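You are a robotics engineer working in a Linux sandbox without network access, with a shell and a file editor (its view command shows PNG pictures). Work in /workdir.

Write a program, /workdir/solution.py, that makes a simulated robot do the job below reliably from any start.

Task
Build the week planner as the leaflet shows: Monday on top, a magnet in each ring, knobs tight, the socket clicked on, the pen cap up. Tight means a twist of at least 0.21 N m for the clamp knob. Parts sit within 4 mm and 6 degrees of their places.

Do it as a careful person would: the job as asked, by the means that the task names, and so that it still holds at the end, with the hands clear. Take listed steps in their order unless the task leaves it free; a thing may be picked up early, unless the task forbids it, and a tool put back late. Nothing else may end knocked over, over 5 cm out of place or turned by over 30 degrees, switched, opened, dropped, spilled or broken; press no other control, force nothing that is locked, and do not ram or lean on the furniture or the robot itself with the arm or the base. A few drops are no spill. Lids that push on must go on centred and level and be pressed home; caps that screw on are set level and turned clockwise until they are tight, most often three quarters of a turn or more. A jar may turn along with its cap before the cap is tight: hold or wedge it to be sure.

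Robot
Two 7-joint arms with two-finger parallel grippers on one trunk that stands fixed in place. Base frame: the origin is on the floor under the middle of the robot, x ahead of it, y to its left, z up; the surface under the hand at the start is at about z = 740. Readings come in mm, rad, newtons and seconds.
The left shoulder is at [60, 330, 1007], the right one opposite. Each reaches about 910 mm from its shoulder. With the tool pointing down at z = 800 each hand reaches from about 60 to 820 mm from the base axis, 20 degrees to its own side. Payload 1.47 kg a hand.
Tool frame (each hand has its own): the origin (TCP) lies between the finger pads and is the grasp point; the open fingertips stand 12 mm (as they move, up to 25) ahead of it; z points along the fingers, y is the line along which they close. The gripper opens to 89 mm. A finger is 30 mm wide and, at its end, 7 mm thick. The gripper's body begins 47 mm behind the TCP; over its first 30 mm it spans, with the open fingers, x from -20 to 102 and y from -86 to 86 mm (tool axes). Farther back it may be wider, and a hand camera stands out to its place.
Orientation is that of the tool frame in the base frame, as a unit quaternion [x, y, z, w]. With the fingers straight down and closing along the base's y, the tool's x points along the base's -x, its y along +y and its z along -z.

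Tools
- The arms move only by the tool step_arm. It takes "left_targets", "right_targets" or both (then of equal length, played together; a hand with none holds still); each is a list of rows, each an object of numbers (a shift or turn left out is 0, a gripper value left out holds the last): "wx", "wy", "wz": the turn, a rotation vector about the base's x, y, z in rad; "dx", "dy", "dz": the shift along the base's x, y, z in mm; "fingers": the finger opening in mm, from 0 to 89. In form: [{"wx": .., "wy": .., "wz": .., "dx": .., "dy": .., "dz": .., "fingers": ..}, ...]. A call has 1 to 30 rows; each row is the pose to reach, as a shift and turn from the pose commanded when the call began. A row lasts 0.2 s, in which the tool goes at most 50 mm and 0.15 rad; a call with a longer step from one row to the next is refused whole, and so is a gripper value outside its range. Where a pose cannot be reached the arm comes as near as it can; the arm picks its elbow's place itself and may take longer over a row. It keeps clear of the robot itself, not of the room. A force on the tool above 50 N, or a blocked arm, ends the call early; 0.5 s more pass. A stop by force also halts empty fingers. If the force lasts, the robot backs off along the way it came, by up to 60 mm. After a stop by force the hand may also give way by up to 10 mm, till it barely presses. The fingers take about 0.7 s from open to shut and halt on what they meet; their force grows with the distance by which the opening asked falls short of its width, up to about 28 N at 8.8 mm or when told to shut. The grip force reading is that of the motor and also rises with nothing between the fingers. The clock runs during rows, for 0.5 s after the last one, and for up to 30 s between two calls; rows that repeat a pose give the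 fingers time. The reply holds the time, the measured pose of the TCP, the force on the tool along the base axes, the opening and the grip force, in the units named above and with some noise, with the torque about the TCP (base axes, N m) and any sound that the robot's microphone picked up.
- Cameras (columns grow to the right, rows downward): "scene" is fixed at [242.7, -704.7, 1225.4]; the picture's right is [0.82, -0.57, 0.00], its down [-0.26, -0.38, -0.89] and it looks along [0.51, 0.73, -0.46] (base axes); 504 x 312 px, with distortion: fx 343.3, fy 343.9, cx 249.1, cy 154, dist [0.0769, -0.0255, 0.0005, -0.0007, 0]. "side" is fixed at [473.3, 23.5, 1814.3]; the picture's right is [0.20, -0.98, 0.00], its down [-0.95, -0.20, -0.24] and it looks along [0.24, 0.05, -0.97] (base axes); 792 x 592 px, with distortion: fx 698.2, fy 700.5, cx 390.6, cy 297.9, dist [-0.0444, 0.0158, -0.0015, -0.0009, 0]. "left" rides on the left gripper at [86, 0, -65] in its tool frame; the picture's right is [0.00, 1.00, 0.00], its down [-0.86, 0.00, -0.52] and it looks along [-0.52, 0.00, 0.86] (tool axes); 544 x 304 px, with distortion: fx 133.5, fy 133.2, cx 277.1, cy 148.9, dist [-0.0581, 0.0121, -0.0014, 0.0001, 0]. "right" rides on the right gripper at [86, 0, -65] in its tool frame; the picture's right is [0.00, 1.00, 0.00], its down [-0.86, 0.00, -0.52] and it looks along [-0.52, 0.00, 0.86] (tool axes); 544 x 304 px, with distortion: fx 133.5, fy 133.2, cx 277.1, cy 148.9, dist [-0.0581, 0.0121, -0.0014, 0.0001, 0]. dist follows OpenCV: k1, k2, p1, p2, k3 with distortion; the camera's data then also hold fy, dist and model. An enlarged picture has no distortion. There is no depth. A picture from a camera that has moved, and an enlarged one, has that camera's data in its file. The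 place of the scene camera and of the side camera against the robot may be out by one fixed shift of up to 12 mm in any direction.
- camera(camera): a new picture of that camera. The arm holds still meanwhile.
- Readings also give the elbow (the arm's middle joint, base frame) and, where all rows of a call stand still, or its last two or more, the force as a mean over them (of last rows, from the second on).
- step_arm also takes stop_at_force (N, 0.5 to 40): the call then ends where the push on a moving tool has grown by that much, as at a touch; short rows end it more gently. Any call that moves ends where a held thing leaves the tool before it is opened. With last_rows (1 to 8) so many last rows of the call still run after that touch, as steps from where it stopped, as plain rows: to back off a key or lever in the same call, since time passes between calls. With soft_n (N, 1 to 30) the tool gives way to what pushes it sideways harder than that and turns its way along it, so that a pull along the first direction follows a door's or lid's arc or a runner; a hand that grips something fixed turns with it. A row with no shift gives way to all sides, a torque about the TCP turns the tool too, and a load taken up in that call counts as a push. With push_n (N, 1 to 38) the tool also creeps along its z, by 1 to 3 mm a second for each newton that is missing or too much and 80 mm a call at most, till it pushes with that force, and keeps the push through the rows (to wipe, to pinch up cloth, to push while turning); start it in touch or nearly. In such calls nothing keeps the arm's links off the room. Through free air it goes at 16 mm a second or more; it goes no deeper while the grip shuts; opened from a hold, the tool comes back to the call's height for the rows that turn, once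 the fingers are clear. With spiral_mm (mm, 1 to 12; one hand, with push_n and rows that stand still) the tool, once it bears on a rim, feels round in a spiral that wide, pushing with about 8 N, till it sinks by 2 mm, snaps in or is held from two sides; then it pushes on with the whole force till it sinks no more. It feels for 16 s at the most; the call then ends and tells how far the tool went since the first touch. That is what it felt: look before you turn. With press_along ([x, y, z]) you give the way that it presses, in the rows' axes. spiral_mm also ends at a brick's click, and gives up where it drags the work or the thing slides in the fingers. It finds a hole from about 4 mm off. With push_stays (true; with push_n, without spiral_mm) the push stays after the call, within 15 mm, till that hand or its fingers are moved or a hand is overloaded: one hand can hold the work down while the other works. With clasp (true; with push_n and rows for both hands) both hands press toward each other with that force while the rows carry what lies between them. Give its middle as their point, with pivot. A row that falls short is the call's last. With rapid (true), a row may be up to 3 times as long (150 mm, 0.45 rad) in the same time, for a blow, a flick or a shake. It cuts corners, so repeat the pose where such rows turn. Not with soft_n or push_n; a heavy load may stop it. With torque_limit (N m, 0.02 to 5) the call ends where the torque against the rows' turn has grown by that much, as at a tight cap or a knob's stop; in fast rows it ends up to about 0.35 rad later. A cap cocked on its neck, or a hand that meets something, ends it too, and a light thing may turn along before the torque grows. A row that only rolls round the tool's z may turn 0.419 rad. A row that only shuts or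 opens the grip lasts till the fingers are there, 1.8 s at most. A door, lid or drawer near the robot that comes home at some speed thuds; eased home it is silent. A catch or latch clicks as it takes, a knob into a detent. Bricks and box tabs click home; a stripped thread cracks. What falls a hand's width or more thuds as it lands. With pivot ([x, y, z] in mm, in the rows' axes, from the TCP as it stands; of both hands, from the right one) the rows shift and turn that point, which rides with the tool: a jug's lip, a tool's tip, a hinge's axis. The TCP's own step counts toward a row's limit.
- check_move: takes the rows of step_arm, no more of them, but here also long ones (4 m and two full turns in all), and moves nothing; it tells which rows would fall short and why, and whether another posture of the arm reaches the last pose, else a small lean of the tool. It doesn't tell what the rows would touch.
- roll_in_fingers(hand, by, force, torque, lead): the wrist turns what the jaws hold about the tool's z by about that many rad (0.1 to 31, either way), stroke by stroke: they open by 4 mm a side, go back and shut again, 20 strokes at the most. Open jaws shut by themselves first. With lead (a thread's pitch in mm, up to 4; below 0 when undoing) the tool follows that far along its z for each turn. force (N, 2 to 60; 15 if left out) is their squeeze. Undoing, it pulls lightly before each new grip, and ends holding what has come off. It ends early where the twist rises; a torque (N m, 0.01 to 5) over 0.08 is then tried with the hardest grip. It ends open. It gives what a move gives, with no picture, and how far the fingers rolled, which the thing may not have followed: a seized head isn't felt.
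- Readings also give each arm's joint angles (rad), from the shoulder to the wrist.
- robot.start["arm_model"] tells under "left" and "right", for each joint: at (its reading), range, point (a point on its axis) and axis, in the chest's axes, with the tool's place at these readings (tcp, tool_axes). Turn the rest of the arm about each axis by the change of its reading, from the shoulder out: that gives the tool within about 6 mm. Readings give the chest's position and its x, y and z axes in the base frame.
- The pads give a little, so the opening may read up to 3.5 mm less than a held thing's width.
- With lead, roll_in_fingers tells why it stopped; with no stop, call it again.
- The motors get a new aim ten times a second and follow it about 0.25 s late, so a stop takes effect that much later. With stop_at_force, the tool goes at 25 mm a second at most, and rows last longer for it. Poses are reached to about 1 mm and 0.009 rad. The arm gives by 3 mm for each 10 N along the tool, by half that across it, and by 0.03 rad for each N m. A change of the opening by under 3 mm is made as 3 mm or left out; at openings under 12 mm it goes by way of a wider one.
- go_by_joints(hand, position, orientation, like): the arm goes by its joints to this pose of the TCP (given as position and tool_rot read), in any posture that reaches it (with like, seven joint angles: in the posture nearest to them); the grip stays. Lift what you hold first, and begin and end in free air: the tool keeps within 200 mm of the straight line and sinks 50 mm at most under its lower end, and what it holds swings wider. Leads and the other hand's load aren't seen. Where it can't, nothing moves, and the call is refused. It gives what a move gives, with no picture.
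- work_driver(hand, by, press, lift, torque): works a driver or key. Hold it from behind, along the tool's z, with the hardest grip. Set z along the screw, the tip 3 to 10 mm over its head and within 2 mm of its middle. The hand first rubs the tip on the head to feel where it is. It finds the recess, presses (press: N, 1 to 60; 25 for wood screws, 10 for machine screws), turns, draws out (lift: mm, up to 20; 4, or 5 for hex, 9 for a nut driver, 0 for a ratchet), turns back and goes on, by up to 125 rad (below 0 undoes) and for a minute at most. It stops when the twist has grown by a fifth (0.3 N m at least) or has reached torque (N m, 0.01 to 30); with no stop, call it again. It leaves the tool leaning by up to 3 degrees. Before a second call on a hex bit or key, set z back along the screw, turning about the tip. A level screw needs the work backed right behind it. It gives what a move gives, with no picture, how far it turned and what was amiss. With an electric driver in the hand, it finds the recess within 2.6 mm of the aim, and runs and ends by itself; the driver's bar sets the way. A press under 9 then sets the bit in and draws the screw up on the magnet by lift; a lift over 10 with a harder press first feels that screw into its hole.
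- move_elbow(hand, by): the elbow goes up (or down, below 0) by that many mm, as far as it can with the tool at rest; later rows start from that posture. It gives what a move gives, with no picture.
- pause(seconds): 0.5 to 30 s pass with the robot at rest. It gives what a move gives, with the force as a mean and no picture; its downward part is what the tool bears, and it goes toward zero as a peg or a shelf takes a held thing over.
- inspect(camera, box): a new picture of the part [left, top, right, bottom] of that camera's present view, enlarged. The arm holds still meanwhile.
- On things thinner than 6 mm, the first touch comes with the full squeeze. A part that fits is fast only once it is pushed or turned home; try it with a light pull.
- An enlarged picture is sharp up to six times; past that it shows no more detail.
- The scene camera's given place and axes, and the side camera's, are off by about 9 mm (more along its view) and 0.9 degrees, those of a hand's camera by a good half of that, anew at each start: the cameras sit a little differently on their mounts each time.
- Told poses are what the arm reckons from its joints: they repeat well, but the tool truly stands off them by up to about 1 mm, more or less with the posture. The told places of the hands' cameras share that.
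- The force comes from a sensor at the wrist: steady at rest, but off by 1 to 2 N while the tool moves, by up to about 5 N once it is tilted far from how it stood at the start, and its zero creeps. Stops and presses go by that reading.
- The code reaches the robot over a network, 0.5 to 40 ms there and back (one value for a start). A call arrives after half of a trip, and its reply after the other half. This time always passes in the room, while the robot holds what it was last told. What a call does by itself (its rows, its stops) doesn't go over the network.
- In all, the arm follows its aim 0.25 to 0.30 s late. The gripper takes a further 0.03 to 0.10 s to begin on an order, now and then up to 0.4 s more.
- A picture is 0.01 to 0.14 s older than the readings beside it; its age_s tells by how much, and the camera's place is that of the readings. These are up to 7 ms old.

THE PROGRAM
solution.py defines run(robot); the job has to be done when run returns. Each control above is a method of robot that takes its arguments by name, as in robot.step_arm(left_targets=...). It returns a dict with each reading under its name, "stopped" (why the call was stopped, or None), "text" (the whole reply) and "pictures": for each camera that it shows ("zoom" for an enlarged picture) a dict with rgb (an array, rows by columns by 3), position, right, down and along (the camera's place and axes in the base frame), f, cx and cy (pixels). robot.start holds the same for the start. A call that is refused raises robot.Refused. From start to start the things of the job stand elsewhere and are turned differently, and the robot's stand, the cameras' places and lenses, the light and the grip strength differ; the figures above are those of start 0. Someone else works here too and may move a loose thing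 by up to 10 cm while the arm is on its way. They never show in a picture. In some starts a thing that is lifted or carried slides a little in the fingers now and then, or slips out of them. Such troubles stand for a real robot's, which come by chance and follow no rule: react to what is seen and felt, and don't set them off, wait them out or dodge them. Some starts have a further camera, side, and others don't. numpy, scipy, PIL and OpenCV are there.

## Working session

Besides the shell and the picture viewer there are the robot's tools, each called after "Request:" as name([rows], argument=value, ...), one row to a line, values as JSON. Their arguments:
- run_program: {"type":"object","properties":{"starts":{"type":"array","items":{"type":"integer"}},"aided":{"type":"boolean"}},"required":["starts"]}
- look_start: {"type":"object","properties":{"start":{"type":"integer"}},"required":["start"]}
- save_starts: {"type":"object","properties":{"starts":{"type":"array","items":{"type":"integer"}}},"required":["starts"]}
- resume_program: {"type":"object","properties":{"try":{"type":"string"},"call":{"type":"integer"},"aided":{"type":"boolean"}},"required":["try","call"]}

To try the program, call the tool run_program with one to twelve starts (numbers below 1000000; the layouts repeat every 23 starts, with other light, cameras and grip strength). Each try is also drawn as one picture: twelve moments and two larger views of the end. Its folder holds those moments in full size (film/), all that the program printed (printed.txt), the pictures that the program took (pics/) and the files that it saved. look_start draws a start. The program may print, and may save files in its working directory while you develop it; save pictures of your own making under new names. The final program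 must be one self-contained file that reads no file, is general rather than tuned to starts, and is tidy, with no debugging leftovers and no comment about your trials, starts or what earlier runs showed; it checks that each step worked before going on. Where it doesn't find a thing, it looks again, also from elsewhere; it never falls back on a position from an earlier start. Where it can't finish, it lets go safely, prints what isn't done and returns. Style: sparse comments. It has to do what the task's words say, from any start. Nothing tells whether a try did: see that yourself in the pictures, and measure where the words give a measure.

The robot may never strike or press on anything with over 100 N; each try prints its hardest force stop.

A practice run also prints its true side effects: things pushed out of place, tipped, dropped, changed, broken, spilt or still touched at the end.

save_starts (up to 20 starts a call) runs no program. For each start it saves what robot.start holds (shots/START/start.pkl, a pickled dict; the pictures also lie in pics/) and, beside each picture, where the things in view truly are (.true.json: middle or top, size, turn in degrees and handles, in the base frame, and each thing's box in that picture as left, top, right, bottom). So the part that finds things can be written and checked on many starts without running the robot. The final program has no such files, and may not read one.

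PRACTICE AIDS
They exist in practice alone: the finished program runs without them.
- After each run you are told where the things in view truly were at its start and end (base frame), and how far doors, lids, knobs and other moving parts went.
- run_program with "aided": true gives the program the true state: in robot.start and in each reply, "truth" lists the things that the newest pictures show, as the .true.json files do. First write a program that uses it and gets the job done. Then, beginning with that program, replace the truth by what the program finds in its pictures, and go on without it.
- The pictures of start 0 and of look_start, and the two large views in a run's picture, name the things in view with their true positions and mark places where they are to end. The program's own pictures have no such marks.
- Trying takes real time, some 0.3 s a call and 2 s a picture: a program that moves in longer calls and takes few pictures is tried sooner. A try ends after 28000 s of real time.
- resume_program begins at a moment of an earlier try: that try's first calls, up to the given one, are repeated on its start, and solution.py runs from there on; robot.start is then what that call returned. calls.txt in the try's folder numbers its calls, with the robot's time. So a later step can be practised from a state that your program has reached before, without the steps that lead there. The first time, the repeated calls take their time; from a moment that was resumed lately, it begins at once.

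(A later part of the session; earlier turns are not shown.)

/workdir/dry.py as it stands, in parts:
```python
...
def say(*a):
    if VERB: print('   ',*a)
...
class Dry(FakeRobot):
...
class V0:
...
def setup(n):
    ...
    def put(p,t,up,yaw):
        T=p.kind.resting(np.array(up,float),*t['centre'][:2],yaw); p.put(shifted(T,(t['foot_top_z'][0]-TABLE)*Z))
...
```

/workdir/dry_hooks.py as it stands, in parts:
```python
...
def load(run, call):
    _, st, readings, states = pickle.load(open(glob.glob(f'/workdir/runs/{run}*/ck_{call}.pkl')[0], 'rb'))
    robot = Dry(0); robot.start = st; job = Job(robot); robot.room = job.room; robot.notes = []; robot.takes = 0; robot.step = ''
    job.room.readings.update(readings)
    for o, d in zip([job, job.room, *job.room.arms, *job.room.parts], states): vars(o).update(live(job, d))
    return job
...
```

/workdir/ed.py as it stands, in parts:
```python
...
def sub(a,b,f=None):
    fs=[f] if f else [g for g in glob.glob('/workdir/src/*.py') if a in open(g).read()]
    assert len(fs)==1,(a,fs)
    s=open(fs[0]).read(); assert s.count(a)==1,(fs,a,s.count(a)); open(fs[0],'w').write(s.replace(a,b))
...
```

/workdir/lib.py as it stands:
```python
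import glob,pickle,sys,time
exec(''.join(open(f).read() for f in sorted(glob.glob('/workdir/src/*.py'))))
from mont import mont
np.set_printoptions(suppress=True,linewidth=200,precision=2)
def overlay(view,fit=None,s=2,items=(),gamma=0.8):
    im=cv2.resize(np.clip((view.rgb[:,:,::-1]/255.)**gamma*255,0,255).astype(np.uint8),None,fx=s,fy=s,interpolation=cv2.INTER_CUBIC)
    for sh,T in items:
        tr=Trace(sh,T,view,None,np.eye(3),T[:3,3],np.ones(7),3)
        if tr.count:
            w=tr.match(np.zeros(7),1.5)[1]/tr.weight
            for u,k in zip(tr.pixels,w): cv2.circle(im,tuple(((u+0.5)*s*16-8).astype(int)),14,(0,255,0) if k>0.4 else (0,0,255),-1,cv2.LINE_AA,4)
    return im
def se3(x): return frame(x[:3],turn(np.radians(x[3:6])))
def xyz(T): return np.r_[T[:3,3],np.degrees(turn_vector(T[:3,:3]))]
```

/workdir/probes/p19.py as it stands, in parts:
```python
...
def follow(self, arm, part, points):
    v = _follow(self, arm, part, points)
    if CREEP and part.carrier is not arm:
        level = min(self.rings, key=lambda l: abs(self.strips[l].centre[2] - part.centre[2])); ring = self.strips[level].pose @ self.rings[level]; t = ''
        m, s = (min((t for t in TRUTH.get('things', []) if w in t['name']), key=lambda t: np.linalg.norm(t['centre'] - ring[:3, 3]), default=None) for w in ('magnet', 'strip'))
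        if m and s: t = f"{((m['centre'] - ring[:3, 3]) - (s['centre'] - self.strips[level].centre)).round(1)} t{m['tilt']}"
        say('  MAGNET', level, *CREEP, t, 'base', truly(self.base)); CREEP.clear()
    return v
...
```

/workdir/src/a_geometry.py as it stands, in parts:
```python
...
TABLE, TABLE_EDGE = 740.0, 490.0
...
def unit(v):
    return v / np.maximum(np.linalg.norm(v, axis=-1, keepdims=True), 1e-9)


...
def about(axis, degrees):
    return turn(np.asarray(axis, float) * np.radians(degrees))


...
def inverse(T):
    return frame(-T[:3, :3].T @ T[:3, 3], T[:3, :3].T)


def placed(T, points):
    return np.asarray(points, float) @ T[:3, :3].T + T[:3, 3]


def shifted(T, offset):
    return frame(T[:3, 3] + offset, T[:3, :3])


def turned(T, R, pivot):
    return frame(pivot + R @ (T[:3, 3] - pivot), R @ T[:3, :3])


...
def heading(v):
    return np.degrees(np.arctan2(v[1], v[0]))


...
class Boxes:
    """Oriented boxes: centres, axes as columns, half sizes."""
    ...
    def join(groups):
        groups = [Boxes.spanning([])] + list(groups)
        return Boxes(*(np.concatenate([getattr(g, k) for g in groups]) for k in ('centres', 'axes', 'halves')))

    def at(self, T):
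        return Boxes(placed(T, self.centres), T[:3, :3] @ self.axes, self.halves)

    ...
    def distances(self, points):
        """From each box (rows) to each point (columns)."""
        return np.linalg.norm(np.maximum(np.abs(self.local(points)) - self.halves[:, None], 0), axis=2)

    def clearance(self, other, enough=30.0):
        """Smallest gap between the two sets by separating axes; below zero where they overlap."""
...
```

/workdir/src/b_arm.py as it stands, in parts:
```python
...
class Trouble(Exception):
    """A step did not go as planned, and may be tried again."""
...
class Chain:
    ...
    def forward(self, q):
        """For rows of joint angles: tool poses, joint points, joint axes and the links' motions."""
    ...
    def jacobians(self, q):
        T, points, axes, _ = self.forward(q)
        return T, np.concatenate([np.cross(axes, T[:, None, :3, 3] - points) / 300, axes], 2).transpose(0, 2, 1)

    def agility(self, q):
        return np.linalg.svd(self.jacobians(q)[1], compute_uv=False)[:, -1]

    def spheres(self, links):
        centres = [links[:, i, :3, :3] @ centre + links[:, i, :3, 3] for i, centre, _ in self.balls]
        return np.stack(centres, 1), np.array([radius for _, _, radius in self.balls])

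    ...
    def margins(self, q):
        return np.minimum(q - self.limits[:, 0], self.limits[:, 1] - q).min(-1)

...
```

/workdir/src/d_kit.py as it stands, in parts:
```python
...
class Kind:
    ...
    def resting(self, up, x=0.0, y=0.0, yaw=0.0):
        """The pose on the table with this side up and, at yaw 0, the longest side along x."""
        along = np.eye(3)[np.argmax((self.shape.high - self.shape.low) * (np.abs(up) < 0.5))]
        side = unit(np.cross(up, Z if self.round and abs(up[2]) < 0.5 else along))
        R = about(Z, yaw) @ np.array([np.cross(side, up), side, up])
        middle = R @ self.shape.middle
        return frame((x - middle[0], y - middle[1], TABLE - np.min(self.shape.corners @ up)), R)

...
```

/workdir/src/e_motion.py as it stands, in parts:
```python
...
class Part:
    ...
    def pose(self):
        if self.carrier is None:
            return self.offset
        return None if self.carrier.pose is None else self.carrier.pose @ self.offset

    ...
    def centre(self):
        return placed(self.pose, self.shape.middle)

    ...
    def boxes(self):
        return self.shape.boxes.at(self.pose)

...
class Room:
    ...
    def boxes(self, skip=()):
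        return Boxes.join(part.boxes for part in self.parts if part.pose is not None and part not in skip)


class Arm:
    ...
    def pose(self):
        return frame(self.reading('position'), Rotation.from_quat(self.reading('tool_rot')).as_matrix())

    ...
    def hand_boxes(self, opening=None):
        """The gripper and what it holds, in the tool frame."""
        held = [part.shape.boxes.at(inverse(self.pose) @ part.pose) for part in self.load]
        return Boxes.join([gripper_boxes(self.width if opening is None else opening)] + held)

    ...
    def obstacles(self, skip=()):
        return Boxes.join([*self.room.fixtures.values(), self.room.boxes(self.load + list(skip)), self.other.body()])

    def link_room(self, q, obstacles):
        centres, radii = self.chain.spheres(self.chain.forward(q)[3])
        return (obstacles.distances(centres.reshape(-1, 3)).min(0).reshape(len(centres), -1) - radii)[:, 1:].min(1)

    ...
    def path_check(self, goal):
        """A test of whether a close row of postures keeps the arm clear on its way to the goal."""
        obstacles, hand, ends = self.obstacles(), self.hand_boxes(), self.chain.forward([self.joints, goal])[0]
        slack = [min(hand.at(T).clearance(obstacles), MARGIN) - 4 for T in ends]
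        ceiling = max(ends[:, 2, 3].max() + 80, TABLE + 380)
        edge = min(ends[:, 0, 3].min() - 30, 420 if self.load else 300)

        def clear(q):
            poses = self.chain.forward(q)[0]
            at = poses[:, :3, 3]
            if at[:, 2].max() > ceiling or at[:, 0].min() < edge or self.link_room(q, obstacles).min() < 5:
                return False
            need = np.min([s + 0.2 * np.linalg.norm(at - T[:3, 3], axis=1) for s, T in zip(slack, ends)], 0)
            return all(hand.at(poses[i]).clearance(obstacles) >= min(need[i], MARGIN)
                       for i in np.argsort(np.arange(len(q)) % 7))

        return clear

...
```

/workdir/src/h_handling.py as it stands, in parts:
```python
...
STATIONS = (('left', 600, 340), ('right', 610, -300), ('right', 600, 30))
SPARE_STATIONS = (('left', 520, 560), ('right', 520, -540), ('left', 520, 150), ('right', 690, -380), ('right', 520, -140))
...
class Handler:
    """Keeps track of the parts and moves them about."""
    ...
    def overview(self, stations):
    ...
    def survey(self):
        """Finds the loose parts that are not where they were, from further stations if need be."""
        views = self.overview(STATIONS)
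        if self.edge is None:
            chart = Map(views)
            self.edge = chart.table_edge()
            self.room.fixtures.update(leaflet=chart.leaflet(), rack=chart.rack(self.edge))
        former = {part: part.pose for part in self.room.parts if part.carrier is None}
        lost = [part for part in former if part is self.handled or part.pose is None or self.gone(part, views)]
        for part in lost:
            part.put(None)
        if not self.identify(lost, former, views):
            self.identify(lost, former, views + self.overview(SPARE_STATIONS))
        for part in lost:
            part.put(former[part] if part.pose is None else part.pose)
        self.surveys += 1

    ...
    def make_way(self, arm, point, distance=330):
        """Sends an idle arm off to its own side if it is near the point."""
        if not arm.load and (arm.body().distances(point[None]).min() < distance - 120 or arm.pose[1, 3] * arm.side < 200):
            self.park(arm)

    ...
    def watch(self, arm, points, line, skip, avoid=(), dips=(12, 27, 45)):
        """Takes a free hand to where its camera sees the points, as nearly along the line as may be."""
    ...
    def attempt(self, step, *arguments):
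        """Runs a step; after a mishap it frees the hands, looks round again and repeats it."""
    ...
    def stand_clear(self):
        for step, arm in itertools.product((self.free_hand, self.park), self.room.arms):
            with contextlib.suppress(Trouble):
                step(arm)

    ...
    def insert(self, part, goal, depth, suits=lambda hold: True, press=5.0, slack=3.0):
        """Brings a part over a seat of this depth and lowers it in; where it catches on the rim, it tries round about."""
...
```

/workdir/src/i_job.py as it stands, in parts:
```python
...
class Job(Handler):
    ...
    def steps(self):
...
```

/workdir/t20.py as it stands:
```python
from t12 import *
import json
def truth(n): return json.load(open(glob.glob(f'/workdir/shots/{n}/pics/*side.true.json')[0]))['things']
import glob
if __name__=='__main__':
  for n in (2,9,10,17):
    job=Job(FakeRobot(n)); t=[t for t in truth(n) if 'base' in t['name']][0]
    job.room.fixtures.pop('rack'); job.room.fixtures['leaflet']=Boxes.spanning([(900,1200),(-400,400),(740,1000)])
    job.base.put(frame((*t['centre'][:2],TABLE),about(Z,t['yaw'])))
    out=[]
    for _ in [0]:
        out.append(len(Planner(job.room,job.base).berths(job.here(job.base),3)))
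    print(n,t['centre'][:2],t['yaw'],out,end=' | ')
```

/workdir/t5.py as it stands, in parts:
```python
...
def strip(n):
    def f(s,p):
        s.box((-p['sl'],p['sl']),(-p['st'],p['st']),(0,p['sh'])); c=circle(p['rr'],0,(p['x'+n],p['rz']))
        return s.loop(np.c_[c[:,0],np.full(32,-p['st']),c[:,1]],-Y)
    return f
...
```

```bash
cd /workdir && tail -32 runs/071_start2018/dev.txt | ./sq | cut -c1-420; tail -8 runs/071_start2018/calls.txt | cut -c1-300; ls runs/071_start2018 | tr '\n' ' '; cat dry.py | cut -c1-220
```

```text
[869] see magnet [140] q 0.31 s 0.31 n 102 mm 0.30 d [-0.41 -0.21 -0.11] [-0.02 0.08 0]
[871] see magnet [141] q 0.32 s 0.32 n 102 mm 0.30 d [-0.1 -0.06 -0.06] [-0.01 0.08 0]
[871] see magnet [141] q 0.33 s 0.33 n 102 mm 0.30 d [-0.29 -0.16 -0.29] [-0.05 0.15 0]
[871] held 15.3 true[0.7 -0.1 0.4] y-95 t0
[881] see magnet [142] q 0.29 s 0.29 n 102 mm 0.30 d [0.01 0.04 0.08] [0 -0.05 -0.01]
[881] see magnet [142] q 0.30 s 0.30 n 102 mm 0.30 d [0.05 0.03 0.12] [-0.01 -0.15 -0.01]
[882] site 143 q 0.75 n 569 d [-0.19 -0.81 0.42] [0.16 -0.27 -0.43] eye [609 20 802]
[901] site 144 q 0.78 n 536 d [0.04 0.03 0.4] [0.12 -0.43 0.17] eye [614 19 802]
[919] site 145 q 0.78 n 530 d [-0.11 -0.3 0.22] [0.13 -0.44 -0.02] eye [614 18 801]
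[942] see magnet [146] q 0.27 s 0.27 n 102 mm 0.30 d [-0.04 -0.01 0] [0.03 0 0]
[942] see magnet [146] q 0.28 s 0.28 n 102 mm 0.30 d [-0.13 -0.04 -0.11] [0.05 -0.08 0]
[947] see magnet [147] q 0.58 s 0.58 n 158 mm 0.30 d [0.46 0.32 0.17] [0.04 0.07 -0.26]
[947] TAKE magnet right c4.5 h[7 0 33] o36 [676 -181 773] z[0.17 0.04 -0.98] x[1 0.3 0.2] -> [710 14 892] z[0.98 -0.05 -0.18] x[-0.2 0 -1]
[950] see magnet [148] q 0.55 s 0.55 n 141 mm 0.30 d [0.39 -0.14 0.25] [0.01 0.02 -0.07]
[954] see magnet [149] q 0.28 s 0.28 n 96 mm 0.30 d [-0.21 -0.06 -0.1] [-0.02 0.12 0]
[956] see magnet [150] q 0.31 s 0.31 n 96 mm 0.30 d [-0.08 -0.03 -0.04] [0.01 0.07 0]
[956] see magnet [150] q 0.32 s 0.32 n 96 mm 0.30 d [-0.15 -0.03 -0.14] [-0.04 0.25 0]
[956] held 15.3 true[0.8 -0.6 0.1] y-111 t0
[972] see magnet [151] q 0.31 s 0.31 n 96 mm 0.30 d [-0.01 0.04 0.06] [0 -0.05 0]
[972] see magnet [151] q 0.32 s 0.32 n 96 mm 0.30 d [-0.08 0.03 0.03] [-0.01 -0.21 0]
[973] site 152 q 0.78 n 424 d [0.03 -0.13 -0.09] [0.13 -0.19 0.03] eye [595 20 822]
[989] site 153 q 0.75 n 525 d [0.09 0.17 0.3] [0.05 -0.23 0.15] eye [630 17 822]
[989] MAGNET 3 R33- g-0.9 F0.9,-0.1 - g-0.7 F0.7,-0.2 - g-0.4 F0.4,-0.2 R33ON g0.3 F0.3,-1.5 P0.2,-1.4 [-11.1 0.9 -0.1] t90 base true[0.2 -0.3 -0.3] y-93 t0
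[989] see magnet [153] q 0.40 s 0.40 n 139 mm 0.30 d [-0.19 -0.13 0.22] [0.01 0.17 -0.12]
[990] STEP 16 the Wednesday magnet t 1508 real 1693
[990] TAKE magnet right c5.3 h[0 0 33] o36 [523 -320 773] z[0 0 -1] x[1 0.3 0] -> [706 -58 855] z[1 -0.05 0] x[0 0 1]
[990] TROUBLE the right arm has no way to [523 -320 833]
[990] TROUBLE the right arm cannot get out of the way
[990] TROUBLE the right arm has no way to [610 -250 1020]
[990] TROUBLE the right arm has no way to [600 80 1020]
[992] TROUBLE the right arm cannot get out of the way
[992] CRASH File "solution.py", line 2290, in sighting | _sighting(self, kind, guess, views, sigma, *a, **k) | File "solution.py", line 1238, in __init__ | self.fit = Fit([(kind.shape, view) for view in views], guess, sigma, not self.mirrors and kind.colour, axes, pivot) | File "solution.py", line 2366, in fit | _fit(self, shots, guess, sigma, *a, **k) | File "solution.py", line 514, in __init__ | pivot = placed(gues
985 1503.9 s step_arm
986 1504.7 s step_arm
987 1505.4 s step_arm
988 1506.6 s step_arm
989 1506.7 s inspect
990 1508.0 s step_arm
991 1533.0 s go_by_joints
992 1533.8 s step_arm
calls.txt ck_198.pkl ck_269.pkl ck_32.pkl ck_320.pkl ck_380.pkl ck_440.pkl ck_494.pkl ck_546.pkl ck_595.pkl ck_645.pkl ck_707.pkl ck_787.pkl ck_793.pkl ck_801.pkl ck_859.pkl ck_990.pkl dev.txt film film.png log.pkl pics printed.txt solution.py """dry.py LAYOUT.. : kinematic rehearsal without vision"""
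from t20 import *
import traceback
LAY=pickle.load(open('/workdir/layouts.pkl','rb')); VERB='v' in sys.argv
def say(*a):
    if VERB: print('   ',*a)
import lib; lib.say=lambda *a: None
class Dry(FakeRobot):
    class Refused(Exception): pass
    def __init__(s,n): super().__init__(n); s.floor=dict(left=0,right=0); s.t=0; s.calls=0
    def reply(s,hand,q,T,w=None):
        s.t+=1.5; s.calls+=1
        r={'t':s.t,'stopped':None,'text':'rose to the torque\nheard: snap',hand+'_joint angles':q,hand+'_position':T[:3,3],hand+'_tool_rot':Rotation.from_matrix(T[:3,:3]).as_quat()}
        if w is not None:
            if w>s.floor[hand]: s.floor[hand]=0
            r[hand+'_grip_width']=max(w,s.floor[hand])
        return r
    def go_by_joints(s,hand,position,orientation,like): return s.reply(hand,np.array(like),frame(position,Rotation.from_quat(orientation).as_matrix()))
    def roll_in_fingers(s,hand,**k): a=getattr(s.room,hand); return s.reply(hand,a.joints,a.pose,44)
    def step_arm(s,left_targets=None,right_targets=None,**k):
        a=s.room.left if left_targets else s.room.right; rows=left_targets or right_targets
        P=[frame(a.aim[:3,3]+[r['dx'],r['dy'],r['dz']],turn([r['wx'],r['wy'],r['wz']])@a.aim[:3,:3]) for r in rows]
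        tr,good=a.chain.follow([a.joints],P)
        if max(max(np.divide(gap(A,B),(49,8.5))) for A,B in zip([a.aim]+P,P))>1: s.notes.append('LONGROW:'+s.step)
        if not good[0]: s.notes.append('short:'+s.step)
        return s.reply(a.hand,tr[0,-1],P[-1],rows[-1].get('fingers'))
def pose_words(T): return f'{T[:3,3].round().astype(int)} z{T[:3,2].round(2)} x{T[:3,0].round(1)}'
def leg_words(l): return f'{l.take.arm.hand} c{l.cost:.1f} h{l.take.hold.tool[:3,3].round()} o{l.take.opening} {pose_words(l.take.pose @ l.take.grasp)} -> {pose_words(l.leave.pose @ l.leave.grasp)}'
_take=Handler.take
def take(s,part,leg):
    say('TAKE',part.name,leg_words(leg)); r=s.room.robot; r.takes+=1; g=leg.take.arm.grip
    def grip(o): r.floor[leg.take.arm.hand]=leg.take.hold.width; g(o)
    leg.take.arm.grip=grip
    try: _take(s,part,leg)
    finally: del leg.take.arm.grip
Handler.take=take
nop=lambda *a,**k: None
Handler.look_at=Handler.look_in_hand=Handler.confirm=Handler.survey=nop; Handler.line_up=lambda *a: True
def lower(part,goal,*a,**k): part.carrier.line(goal@inverse(part.offset)); return 0
Handler.lower=staticmethod(lower)
class V0:
    def __init__(s,arm): s.pose=arm.pose@arm.mount
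Handler.view_on_site=lambda s,arm,*a: V0(arm)
exec(open('/workdir/dry_hooks.py').read())
def setup(n):
    robot=Dry(n); job=Job(robot); robot.room=room=job.room; robot.notes=[]; robot.takes=0; robot.step=''; L=LAY[n%23]; job.edge=487
    room.fixtures['rack']=Boxes.spanning([[(602,758),y,(TABLE,TABLE+z)] for y,z in (((270,440),4),((270,290),17),((420,440),17))]); room.fixtures['leaflet']=Boxes(**L['leaflet'])
    by=lambda w:[t for t in L['truth'] if w in t['name']]
    def put(p,t,up,yaw):
        T=p.kind.resting(np.array(up,float),*t['centre'][:2],yaw); p.put(shifted(T,(t['foot_top_z'][0]-TABLE)*Z))
    t=by('base')[0]; job.base.put(frame((*t['centre'][:2],TABLE),about(Z,t['yaw'])))
    for p,t in zip(job.posts,by('post')):
        put(p,t,Y,t['yaw']+90)
        if p.pose[1,0]>0: put(p,t,-Y,t['yaw']+90)
        if p.pose[0,2]<0: p.put(p.pose@p.kind.lookalikes[1])
    put(job.rail,by('rail')[0],Z,by('rail')[0]['yaw'])
    for p,t in zip(job.strips,by('strip')):
        up=Z if t['tilt']<45 else Y if (n%23,p.kind.colour) in ((7,'green'),(12,'pink')) else -Y
        put(p,t,up,t['yaw'])
        if p.pose[1,0]>0: put(p,t,up,t['yaw']+180)
    for p,t in zip(job.magnets,by('magnet')): put(p,t,Z,0)
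    t=(by('eraser') or [dict(centre=[860,-340,753],yaw=0,foot_top_z=[740])])[0]; put(job.eraser,t,Z,t['yaw'])
    put(job.pen,dict(centre=[825,320,751],foot_top_z=[743]),X,90)
    if job.pen.pose[1,2]>0: job.pen.put(job.pen.pose@job.pen.kind.lookalikes[1])
    for p,T in zip(job.knobs,L['knobs']+[job.knobs[0].kind.resting(Z,530,-420),job.knobs[0].kind.resting(Z,620,-430)]): p.put(T)
    job.socket.put((L['socket']+[job.socket.kind.resting(Z,740,-350)])[0])
    job.park(room.left); room.right.travel(frame((600,30,TABLE+280),tool_axes(0,30)))
    return job
def rehearse(n,upto=99):
    job=setup(n); r=job.room.robot; out=[]; t0=time.time()
    for i,(name,step,*a) in enumerate(list(job.steps())[:upto]):
        if i==0: continue
        r.step=str(i); r.takes=0; say('STEP',i,name); t1=time.process_time()
        try: step(*a)
        except Trouble as e:
            out.append(f'{i}:FAIL({e})')
            try: job.recover()
            except Trouble as e: out.append(f'RECOVER({e})'); break
            continue
        if r.takes>1 or time.process_time()-t1>25: out.append(f'{i}:{r.takes}'+(f'/{time.process_time()-t1:.0f}s' if time.process_time()-t1>25 else ''))
    if upto==99: print(n,job.base.pose[:2,3].round(),*out,*set(r.notes),r.calls,f'{time.time()-t0:.0f}s',flush=True)
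    return job
if __name__=='__main__':
    for n in sys.argv[1:]:
        if n.isdigit(): rehearse(int(n))
```

View /workdir/runs/071_start2018/film.png

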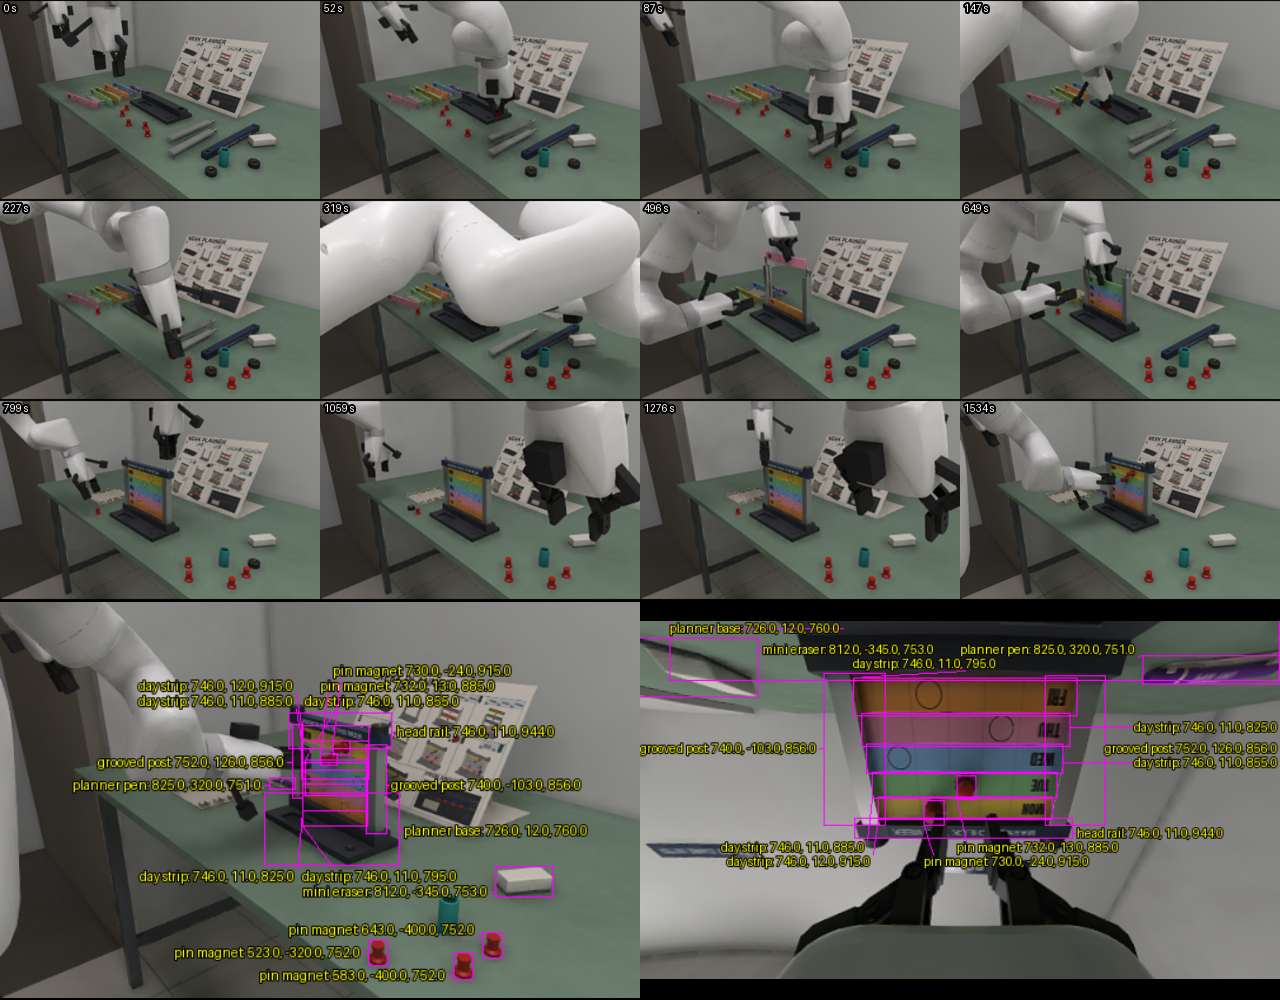

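```bash
cd /workdir && cat dry_hooks.py | cut -c1-200; cat > tmp/q1.py <<'E'
import sys; sys.path.insert(0,'/workdir')
from dry import *
job=load('071_start2018',990); a=job.room.right
print(a.joints, a.chain.margins(a.joints), a.chain.agility([a.joints]), a.pose[:3,3])
obs=a.obstacles(); print(a.link_room([a.joints],obs))
c,r=a.chain.spheres(a.chain.forward(a.joints)[3]); d=obs.distances(c[0]); print(c[0].round(), (d.min(0)-r).round(), obs.centres[d.argmin(0)].round())
print(a.hand_boxes().at(a.pose).clearance(obs))
E
python3 tmp/q1.py
```

```text
def find_rings(self):
    arm, faces = self.room.left, [placed(strip.pose, strip.kind.inner[:20]) for strip in self.strips]
    self.make_way(arm.other, self.base.centre)
    self.watch(arm, np.vstack(faces), self.base.pose[:3, 1], self.strips)
    for l,(s,x) in enumerate(zip(self.strips,(34,-36,70,0,34))): self.rings[l]=frame((x,-3,15),about(X,90))
Job.find_rings=find_rings
class Sighting0:
    def __init__(s, kind, pose, *a, **k): s.pose, s.quality = pose, 1
import lib; lib.Sighting=Sighting0
def live(job, v):
    if isinstance(v, tuple) and len(v) == 2 and isinstance(v[0], str) and v[0][0] == '@':
        return job.room.parts[v[1]] if v[0] == '@part' else getattr(job.room, v[1]) if v[0] == '@arm' else Hold(**v[1]) if v[0] == '@hold' else Boxes(**v[1])
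    if isinstance(v, dict): return {k: live(job, x) for k, x in v.items()}
    if isinstance(v, list): return [live(job, x) for x in v]
    return v
def load(run, call):
    _, st, readings, states = pickle.load(open(glob.glob(f'/workdir/runs/{run}*/ck_{call}.pkl')[0], 'rb'))
    robot = Dry(0); robot.start = st; job = Job(robot); robot.room = job.room; robot.notes = []; robot.takes = 0; robot.step = ''
    job.room.readings.update(readings)
    for o, d in zip([job, job.room, *job.room.arms, *job.room.parts], states): vars(o).update(live(job, d))
    return job
def fixt(job):
    for k in ('rack', 'leaflet'):
        b = job.room.fixtures[k]; print(k, b.centres[0].round(), b.halves[0].round(), round(heading(b.axes[0][:, 0])))

_drag=Handler.drag
def drag(s,part):
    a=part.centre; t=time.time(); r=_drag(s,part); print('  drag',r,a.round(),part.centre.round(),'%.1fs'%(time.time()-t)); return r
Handler.drag=drag

Handler.view_of=lambda s,arm,*a: V0(arm)

_glide=Arm.glide; GL=[]
def glide(s,path,T):
    c=s.room.robot.calls; at=s.chain.forward(np.vstack([joint_line(a,b) for a,b in zip(path,path[1:])]))[0][:,:3,3]; L=np.r_[0,np.cumsum(np.linalg.norm(np.diff(at,axis=0),axis=1))]
    hops=[]; h=s.hop
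    def hop(q,T): hops.append(round(gap(s.pose,T)[0])); return h(q,T)
    s.hop=hop
    try: r=_glide(s,path,T)
    finally: del s.hop
    say('  glide',s.load[0].name,'RRT' if isinstance(path,list) else '%.1fs'%LT.pop(),'len %.0f/%.0f'%(L[-1],np.linalg.norm(at[0]-at[-1])),'z',np.interp(np.linspace(0,L[-1],6),L,at[:,2]-TABLE).round()
Arm.glide=glide

_low=Arm.low_route; LT=[]
def low(s,g):
    t=time.time(); r=_low(s,g); LT.append(time.time()-t)
    if r is None: say('    no low route'); s.room.robot.notes.append('nolow:'+s.room.robot.step)
    return r
Arm.low_route=low

def touch_on(s, magnet, seat): magnet.carrier.line(seat @ inverse(magnet.offset)); return 0, 9
Job.touch_on, Job.press_on = touch_on, nop
[-1.95 -0.65  2.59  1.86 -2.01  0.72 -0.45] 0.36732999999999993 [0.33] [650.5  17.3 903.2]
[2.38]
[[ 112. -236. 1110.]
 [ 165. -143. 1214.]
 [ 238.  -90. 1183.]
 [ 309.  -48. 1137.]
 [ 364.  -26. 1076.]
 [ 419.   -4. 1014.]
 [ 410.   29.  947.]
 [ 469.   26.  936.]] [-44.   2.  48. 117. 166. 207. 153. 146.] [[  5.   0. 725.]
 [  5.   0. 725.]
 [  5.   0. 725.]
 [  5.   0. 725.]
 [  5.   0. 725.]
 [985.   0. 710.]
 [985.   0. 710.]
 [985.   0. 710.]]
30.0
```

```bash
cd /workdir && cat ed.py && python3 - <<'E'
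from ed import *
sub("""        edge = min(ends[:, 0, 3].min() - 30, 420 if self.load else 300)
""","""        edge = min(ends[:, 0, 3].min() - 30, 420 if self.load else 300)
        link_room = min(self.link_room(self.joints, obstacles)[0], 15) - 10
""")
sub("self.link_room(q, obstacles).min() < 5:","self.link_room(q, obstacles).min() < link_room:")
sub("""        views = self.overview(STATIONS)
        if self.edge is None:""","""        views = self.overview(STATIONS) or self.overview(SPARE_STATIONS)
        if not views:
            raise Trouble('no hand gets a view of the table')
        if self.edge is None:""")
E
cat > tmp/q1.py <<'E'
import sys; sys.path.insert(0,'/workdir')
from dry import *
job=load('071_start2018',990); a=job.room.right
S=list(job.steps())
for s in S[16:]: s[1](*s[2:])
print(job.room.robot.notes)
E
python3 tmp/q1.py v | ./sq | cut -c1-200; sed -n 1,40p runs/071_start2018/dev.txt | grep -v ' see ' | ./sq | cut -c1-260
```

```text
import glob
def sub(a,b,f=None):
    fs=[f] if f else [g for g in glob.glob('/workdir/src/*.py') if a in open(g).read()]
    assert len(fs)==1,(a,fs)
    s=open(fs[0]).read(); assert s.count(a)==1,(fs,a,s.count(a)); open(fs[0],'w').write(s.replace(a,b))
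def span(a,b,new):
    """replace from the start of a up to the start of b (b=None: end of file)"""
    fs=[g for g in glob.glob('/workdir/src/*.py') if a in open(g).read()]; assert len(fs)==1,(a,fs)
    s=open(fs[0]).read(); assert s.count(a)==1,(a,s.count(a)); i=s.index(a); j=len(s) if b is None else s.index(b,i+1); open(fs[0],'w').write(s[:i]+new+s[j:])
 TAKE magnet right c5.3 h[0 0 33] o36 [523 -320 773] z[0 0 -1] x[1 0.3 0] -> [706 -58 855] z[1 -0.05 0] x[0 0 1]
 glide magnet 0.1s len 352/307 z [63 70 76 81 83 116] minx 523 calls 2 hops [0]
 TAKE magnet right c5.5 h[0 0 33] o36 [642 -400 773] z[0 0 -1] x[0.7 0.7 0] -> [711 50 825] z[1 -0.05 0] x[0 0 1]
 glide magnet 2.1s len 584/453 z [63 106 101 96 90 85] minx 611 calls 6 hops [0, 0, 0]
 TAKE magnet right c6.3 h[7 0 33] o36 [576 -398 773] z[0.17 -0.05 -0.98] x[-0.9 0.3 -0.2] -> [708 -22 802] z[0.98 -0.05 -0.18] x[0.2 0 1]
 glide magnet 1.3s len 423/391 z [63 67 71 75 73 62] minx 576 calls 6 hops [0, 0, 0]
 TAKE eraser right c8.4 h[0 10 35] o89 [808 -353 775] z[0.25 0.43 -0.87] x[-0.4 -0.7 -0.5] -> [688 74 783] z[0.5 -0.03 -0.87] x[-0.9 0 -0.5]
 glide eraser 3.7s len 812/444 z [80 154 173 186 183 76] minx 548 calls 4 hops [0, 0]
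 TAKE socket right c3.5 h[4 0 48] o46 [635 -335 788] z[0.25 -0.07 -0.97] x[-0.9 0.2 -0.3] -> [682 -98 804] z[0.26 -0.01 -0.97] x[-1 0 -0.3]
 glide socket 0.0s len 244/243 z [78 78 79 82 88 97] minx 635 calls 2 hops [0]
 TAKE pen left c6.8 h[23 0 67] o29 [819 321 772] z[0.26 0 -0.97] x[0 -1 0] -> [675 -77 835] z[0.46 -0.89 0] x[0 0 1]
 glide pen 3.1s len 576/434 z [62 152 200 237 197 157] minx 627 calls 4 hops [0, 0]
[]
[0] STEP 0 finding the parts t 0 real 1
[32] found 8 13 9.4 base [749 70 761]; head [754 -283 750]; post [662 -216 751]; post [713 -162 751]; Frid [716 356 759]; Thur [540 354 755]; Wedn [771 371 755]; Tues [623 331 759]; Mond [659 341 759]; pen [825 322 750]; sock [638 -336 764]; magn [609 -26 752]
[32] STEP 1 placing the base t 29 real 34
[32] TAKE magnet right c3.4 h[0 0 33] o36 [609 -26 774] z[0 0 -1] x[0.9 0.5 0] -> [562 -280 773] z[0 0 -1] x[0.9 0.5 0]
[41] held 15.3 true[0.3 -0.5 0] y-95 t0
[52] TAKE magnet left c3.7 h[0 0 33] o36 [577 31 774] z[0 0 -1] x[1 0 0] -> [542 200 773] z[0 0 -1] x[1 0 0]
[63] held 15.3 true[0.7 -0.2 -0.1] y-61 t0
[72] TAKE magnet right c3.1 h[0 0 33] o36 [582 -75 774] z[0 0 -1] x[0.9 0.5 0] -> [522 -320 773] z[0 0 -1] x[1 0 0]
[83] held 15.3 true[0.8 0 0.4] y-63 t0
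[92] TAKE magnet right c4.5 h[3 0 33] o36 [604 117 773] z[0.18 0.18 -0.97] x[0.7 0.7 0.3] -> [639 -401 773] z[0.25 0.07 -0.97] x[0.9 0.3 0.3]
[101] held 15.3 true[0.5 -0.2 -0.4] y-66 t0
[112] TAKE magnet right c6.1 h[7 0 32] o29 [644 154 772] z[0.43 0.25 -0.87] x[-0.7 -0.4 -0.5] -> [579 -394 772] z[0.25 -0.43 -0.87] x[-0.4 0.7 -0.5]
```

```bash
cd /workdir && cat t25.py | cut -c1-200; cat > chaos.py <<'E'
"""chaos.py SEED.. : dry rehearsal with random mishaps"""
from dry import *
import dry
RNG=[None]; EV=[]
class V1:
    blockers=Boxes.join([])
    def block(s,b): return s
Arm.picture=lambda s,*a,**k: V1()
def land(job,part,centre,spread,tumble):
    r=RNG[0]; k=part.kind; others=Boxes.join([job.room.boxes([part]),job.room.fixtures['rack'],job.room.fixtures['leaflet']])
    for i in range(3000):
        x,y=centre[:2]+r.normal(size=2)*spread*(1+i/300)
        if tumble:
            yaw=r.uniform(-180,180) if not k.slender else heading(part.pose[:3,:3]@k.long)+r.normal()*15*(1+i/300)
            T=k.resting(k.ups[r.integers(len(k.ups))],x,y,yaw)
            if not (k.round and part.name=='magnet'): T=T@k.lookalikes[r.integers(len(k.lookalikes)) if r.uniform()<0.3 else 0]
        else:
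            T=turned(part.pose,about(Z,r.normal()*10),part.centre); T=shifted(T,np.r_[x,y,0]-np.r_[centre[:2],0]); T=shifted(T,(TABLE-placed(T,k.shape.corners)[:,2].min())*Z)
        c=placed(T,k.shape.corners)
        if c[:,0].min()>495 and c[:,0].mean()<830 and abs(c[:,1]).max()<620 and k.shape.boxes.at(T).clearance(others)>(1 if tumble else 12): return T
    return part.pose
TRUE={}
def survey(s):
    if not (s.overview(STATIONS) or s.overview(SPARE_STATIONS)): raise Trouble('no view')
    for p,T in list(TRUE.items()):
        p.put(T); del TRUE[p]
        arm = s.room.left if p.centre[1] > s.room.parts[0].centre[1] else s.room.right
        s.make_way(arm.other,p.centre); n=0
        for line in unit(np.array([(1, 1, -1.3), (1, 0, -3), (1, -1, -1.3)])):
            with contextlib.suppress(Trouble): s.watch(arm, placed(T, p.kind.inner), 2 * line, [p], dips=(45, 70)); n+=1
        if n<3: EV.append(f'views{n}')
    s.surveys+=1
Handler.survey=survey
def words(p,T): return f'{p.name[:6]}{placed(T,p.shape.middle)[:2].round().astype(int)}u{T[2,:3].round(1)}'
_take2=Handler.take
def take(s,part,leg):
    def look(arm,p):
        if p.carrier is None and RNG[0].uniform()<0.05:
            TRUE[p]=land(s,p,p.centre,45,False); EV.append('moved '+words(p,TRUE[p])); raise Trouble('@')
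    s.look_at=look
    try: _take2(s,part,leg)
    finally: del s.look_at
Handler.take=take
def look_in_hand(s,arm,p):
    if p.looks is None: p.looks=1; return
    if p.name!='base' and RNG[0].uniform()<0.035:
        TRUE[p]=land(s,p,p.centre,30,True); EV.append('fell '+words(p,TRUE[p])); p.put(None); s.room.robot.floor[arm.hand]=0; raise Trouble('@')
Handler.look_in_hand=look_in_hand
def touch_on(s,m,seat): m.carrier.line(seat@inverse(m.offset)); return 0,9*(RNG[0].uniform()<0.4)
Job.touch_on=touch_on
_step=Dry.step_arm
def step_arm(s,left_targets=None,right_targets=None,**k):
    a=s.room.left if left_targets else s.room.right; q0=a.joints; r=_step(s,left_targets,right_targets,**k); key=a.hand+'_joint angles'; q=r[key]
    null=np.linalg.svd(a.chain.jacobians([q])[1][0])[2][-1]; T=a.chain.forward(q)[0][0]
    q2=a.chain.follow([q+null*RNG[0].normal()*0.12*min(np.linalg.norm(q-q0),0.6)],[T])[0][0,-1]
    if a.chain.margins(q2)>-0.08: r[key]=q2
    return r
Dry.step_arm=step_arm
_init=Trouble.__init__
def init(s,m):
    _init(s,m); say('TROUBLE',m)
    if m!='@': EV.append('!'+m.replace('the ',''))
Trouble.__init__=init
def play(n):
    RNG[0]=np.random.default_rng(n); job=setup(n%23); r=job.room.robot; t0=time.time(); out=[]; job.room.random=np.random.default_rng(n); ok='OK'
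    for i,(name,step,*a) in enumerate(list(job.steps())[1:],1):
        r.step=str(i); EV.clear(); say('STEP',i,name)
        try: job.attempt(step,*a)
        except (Trouble,DeadEnd) as e: ok='FAIL'
        except Exception: ok='CRASH '+' | '.join(l.strip() for l in traceback.format_exc().split('\n') if '~~' not in l and '^^' not in l)[-300:]
        if ok!='OK' or any(e[0] in '!v' for e in EV): out.append(f'{i}:'+'; '.join(dict.fromkeys(EV)))
        if ok!='OK': break
    EV.clear(); job.stand_clear()
    print(n,ok,*out,*EV,*set(r.notes),r.calls,f'{time.time()-t0:.0f}s',flush=True)
if __name__=='__main__':
    for n in sys.argv[1:]:
        if n.isdigit(): play(int(n))
E
cat > c2.sh <<'E'
#!/bin/bash
export OMP_NUM_THREADS=1 OPENBLAS_NUM_THREADS=1; cd /workdir
printf '%s\n' "$@" | xargs -P 2 -I{} sh -c 'timeout 500 python3 chaos.py {} 2>&1 | tail -3 || echo {} timeout' | ./sq | cut -c1-700
E
chmod +x c2.sh; time ./c2.sh 0 1 2 3 4 5
```

```text
"""t25.py case.. : dry test of fallen parts. case = name:up:x:y:dz:yaw"""
import sys; A=[a for a in sys.argv[1:] if a!='v']; sys.argv=['x']+['v']*('v' in sys.argv)
from dry import *
CK={int(f.split('_')[-1][:-4]) for f in glob.glob('/workdir/runs/044_start7/ck_*.pkl')}; CK=sorted(CK)
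for case in A:
    name,up,*v=case.split(':'); x,y,dz,yaw=map(float,v)
    i={'post':3,'strip':6,'rail':9,'knob':11,'magnet':18,'eraser':19,'socket':20,'pen':21}[name]
    job=load('044_start7',min(CK[min(i-1,len(CK)-1)],798)); S=list(job.steps()); r=job.room.robot
    if i>13: job.base.put(frame((734,20,TABLE),about(Z,-90))); [m.put(job.strips[l+1].pose@job.rings[l+1],job.base) for l,m in enumerate(job.magnets[1:])]
    p=job.strips[2] if name=='strip' else next(p for p in job.room.parts if name in p.name and p.carrier is None)
    u={'x':X,'y':Y,'z':Z,'s':p.kind.ups[-1]}[up[-1]]*(-1 if up[0]=='-' else 1)
    p.put(shifted(p.kind.resting(u,x,y,yaw),dz*Z)); t0=time.time()
    ok=p.boxes.clearance(job.room.boxes([p]))
    try: S[i][1](*S[i][2:]); res='ok'
    except (Trouble,DeadEnd) as e: res=str(e)
    print(case,'clr %.0f'%ok,res,r.takes,*set(r.notes),'%.0fs'%(time.time()-t0),flush=True)
1 OK 634 63s
0 OK nolow:15 661 68s
2 OK nolow:3 736 73s
 drag True [785 372 743] [718 572 743] 0.3s
3 FAIL 21:fell pen[810 294]u[1 0 0]; !pen is out of reach 767 100s
5 FAIL 2:moved post[620 -168]u[0 -1 0]; fell post[646 -186]u[0 -1 0]; !post cannot be moved aside 163 36s
4 OK nolow:21 nolow:14 714 91s
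real	3m49.992s
user	7m13.421s
sys	0m0.837s
```

```bash
cd /workdir && (timeout 570 ./c2.sh $(seq 6 19)) 2>&1
```

```text
(no output)
```

```bash
cd /workdir && pkill -f chaos.py; pkill xargs; mkdir -p tmp/ch; cat > c2.sh <<'E'
#!/bin/bash
# c2.sh SEED.. : verbose logs in tmp/ch/SEED, last lines in tmp/ch/all
export OMP_NUM_THREADS=1 OPENBLAS_NUM_THREADS=1; cd /workdir; : > tmp/ch/all
printf '%s\n' "$@" | xargs -P ${P:-2} -I{} sh -c 'timeout 500 python3 -u chaos.py {} v > tmp/ch/{} 2>&1 || echo {} timeout >> tmp/ch/{}; tail -1 tmp/ch/{} >> tmp/ch/all'
E
(nohup ./c2.sh $(seq 6 28) >/dev/null 2>&1 &) ; sleep 575; ./sq < tmp/ch/all | cut -c1-400
```

```text
6 OK 665 62s
7 FAIL 9:fell head r[699 74]u[0 0 1]; !head rail is out of reach 429 63s
9 FAIL 3:!post is out of reach 279 37s
8 OK 680 71s
10 OK nolow:21 nolow:3 652 74s
11 OK nolow:21 short:21 721 74s
13 OK 581 45s
12 OK 11:fell knob[545 202]u[1 0 0]; !there is no way to bring knob to its place; fell knob[619 -244]u[1 0 0] 1050 141s
15 OK nolow:21 684 64s
16 FAIL 9:fell head r[759 -256]u[0 0 1]; fell head r[762 14]u[0 0 -1]; !head rail is out of reach 340 50s
14 FAIL 11:fell knob[661 173]u[1 0 0]; !there is no way to bring knob to its place; fell knob[675 -209]u[1 0 0]; fell knob[619 -178]u[0 0 -1]; moved knob[609 -246]u[-1 0 0]; moved knob[687 -223]u[-1 0 0] nolow:11 822 225s
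17 OK 747 73s
18 OK 699 52s
```

```bash
cd /workdir && ./sq < tmp/ch/9 | uniq | cut -c1-200 | tail -22; echo; ./sq < tmp/ch/14 | grep -A40 'STEP 11' | grep -v glide | cut -c1-170 | head -24; ./sq < tmp/ch/all | tail -n +14 | cut -c1-300
```

```text
 TAKE magnet left c6.5 h[-7 0 32] o29 [675 169 772] z[0.5 0 -0.87] x[-0.9 0 -0.5] -> [562 -235 772] z[0.35 -0.35 -0.87] x[-0.6 0.6 -0.5]
 glide magnet 1.3s len 484/420 z [62 90 87 85 83 62] minx 562 calls 2 hops [0]
 TROUBLE @
 TAKE magnet right c4.5 h[3 0 33] o36 [671 -1 773] z[0.22 0.13 -0.97] x[0.8 0.5 0.3] -> [545 -237 773] z[0.13 -0.22 -0.97] x[0.5 -0.8 0.3]
 glide magnet 1.1s len 408/268 z [63 89 105 122 126 63] minx 545 calls 4 hops [0, 0]
 TAKE magnet right c3.0 h[0 0 33] o36 [554 13 773] z[0 0 -1] x[1 0.3 0] -> [647 -340 773] z[0 0 -1] x[1 0.3 0]
 glide magnet 0.8s len 412/365 z [63 78 92 106 90 63] minx 554 calls 2 hops [0]
 TAKE magnet right c4.7 h[7 0 33] o36 [657 60 773] z[0.15 0.09 -0.98] x[0.9 0.5 0.2] -> [580 -378 773] z[0.17 -0.04 -0.98] x[1 -0.3 0.2]
 glide magnet 1.0s len 463/444 z [63 70 80 89 84 63] minx 580 calls 4 hops [0, 0]
 TAKE base left c4.2 h[-34 20 44] o58 [709 73 784] z[0.01 -0.26 -0.97] x[0 1 -0.3] -> [644 78 784] z[0 -0.26 -0.97] x[0 1 -0.3]
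 glide base 0.0s len 66/66 z [89 85 81 80 79 79] minx 644 calls 2 hops [0]
 STEP 2 the right post
 TAKE post right c4.6 h[0 -17 85] o42 [645 -139 768] z[0 0 -1] x[1 0.1 0] -> [580 -20 930] z[-0.05 0.99 0.1] x[0.4 0.1 -0.9]
 glide post 0.2s len 198/179 z [73 103 131 159 187 190] minx 580 calls 4 hops [0, 0]
 TROUBLE @
 TAKE post right c4.4 h[0 -17 85] o42 [657 -201 768] z[0 0 -1] x[1 -0.1 0] -> [580 -20 930] z[-0.05 0.99 0.1] x[0.4 0.1 -0.9]
 glide post 0.2s len 270/229 z [73 105 127 149 170 190] minx 580 calls 4 hops [0, 0]
 TAKE post left c6.1 h[0 17 135] o42 [600 20 890] z[0.05 -0.99 -0.1] x[0.4 0.1 -0.9] -> [627 -71 881] z[1 0 0] x[0 0 1]
 glide post 0.1s len 187/107 z [150 159 167 176 197 200] minx 600 calls 14 hops [0, 0, 0, 0, 0, 0, 0]
 STEP 3 the left post
 TROUBLE the post is out of reach
9 FAIL 3:!post is out of reach 279 37s

 STEP 11 the left knob
 TAKE knob right c5.7 h[-7 0 32] o50 [622 -413 772] z[0.22 -0.13 -0.97] x[0.8 -0.5 0.3] -> [544 194 772] z[0.13 0.22 -0.97] x[0.5 0.8 0.3]
 TAKE knob left c6.1 h[0 0 27] o50 [547 200 767] z[0 0 -1] x[0 1 0] -> [660 124 980] z[0 0 -1] x[0 -1 0]
 TROUBLE @
 TAKE knob right c7.0 h[-26 0 7] o43 [648 172 778] z[0.5 0.05 -0.87] x[-0.1 1 0] -> [647 -220 781] z[0 0 -1] x[-1 0 0]
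 no low route
 no low route
 no low route
 no low route
 TAKE knob right c2.3 h[-20 0 7] o50 [647 -220 775] z[0 0 -1] x[-1 0 0] -> [647 -220 775] z[0 0 -1] x[-1 0 0]
 TAKE knob right c2.3 h[-20 0 7] o50 [647 -220 775] z[0 0 -1] x[-1 0 0] -> [647 -220 775] z[0 0 -1] x[-1 0 0]
 TAKE knob right c2.3 h[-20 0 7] o50 [647 -220 775] z[0 0 -1] x[-1 0 0] -> [647 -220 775] z[0 0 -1] x[-1 0 0]
 TROUBLE there is no way to bring the knob to its place
 TAKE knob right c2.4 h[-19 0 2] o50 [642 -220 774] z[0.26 0 -0.97] x[1 0 0.3] -> [642 -220 774] z[0.26 0 -0.97] x[1 0 0.3]
 TAKE knob right c2.2 h[-19 0 2] o50 [642 -220 774] z[0.26 0 -0.97] x[1 0 0.3] -> [642 -220 774] z[0.26 0 -0.97] x[1 0 0.3]
 TAKE knob right c2.2 h[-19 0 2] o50 [642 -220 774] z[0.26 0 -0.97] x[1 0 0.3] -> [642 -220 774] z[0.26 0 -0.97] x[1 0 0.3]
 TAKE knob right c2.2 h[-19 0 2] o50 [642 -220 774] z[0.26 0 -0.97] x[1 0 0.3] -> [642 -220 774] z[0.26 0 -0.97] x[1 0 0.3]
 TROUBLE there is no way to bring the knob to its place
 TAKE knob right c2.3 h[-19 0 2] o50 [642 -220 774] z[0.26 0 -0.97] x[1 0 0.3] -> [642 -220 774] z[0.26 0 -0.97] x[1 0 0.3]
 TAKE knob right c2.2 h[-19 0 2] o50 [642 -220 774] z[0.26 0 -0.97] x[1 0 0.3] -> [642 -220 774] z[0.26 0 -0.97] x[1 0 0.3]
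 TAKE knob right c2.2 h[-19 0 2] o50 [642 -220 774] z[0.26 0 -0.97] x[1 0 0.3] -> [642 -220 774] z[0.26 0 -0.97] x[1 0 0.3]
 TAKE knob right c2.2 h[-19 0 2] o50 [642 -220 774] z[0.26 0 -0.97] x[1 0 0.3] -> [642 -220 774] z[0.26 0 -0.97] x[1 0 0.3]
 TROUBLE @
 TAKE knob right c4.2 h[20 0 7] o50 [675 -209 775] z[0 0 -1] x[0.5 0.8 0] -> [647 -220 775] z[0 0 -1] x[-1 0 0]
```

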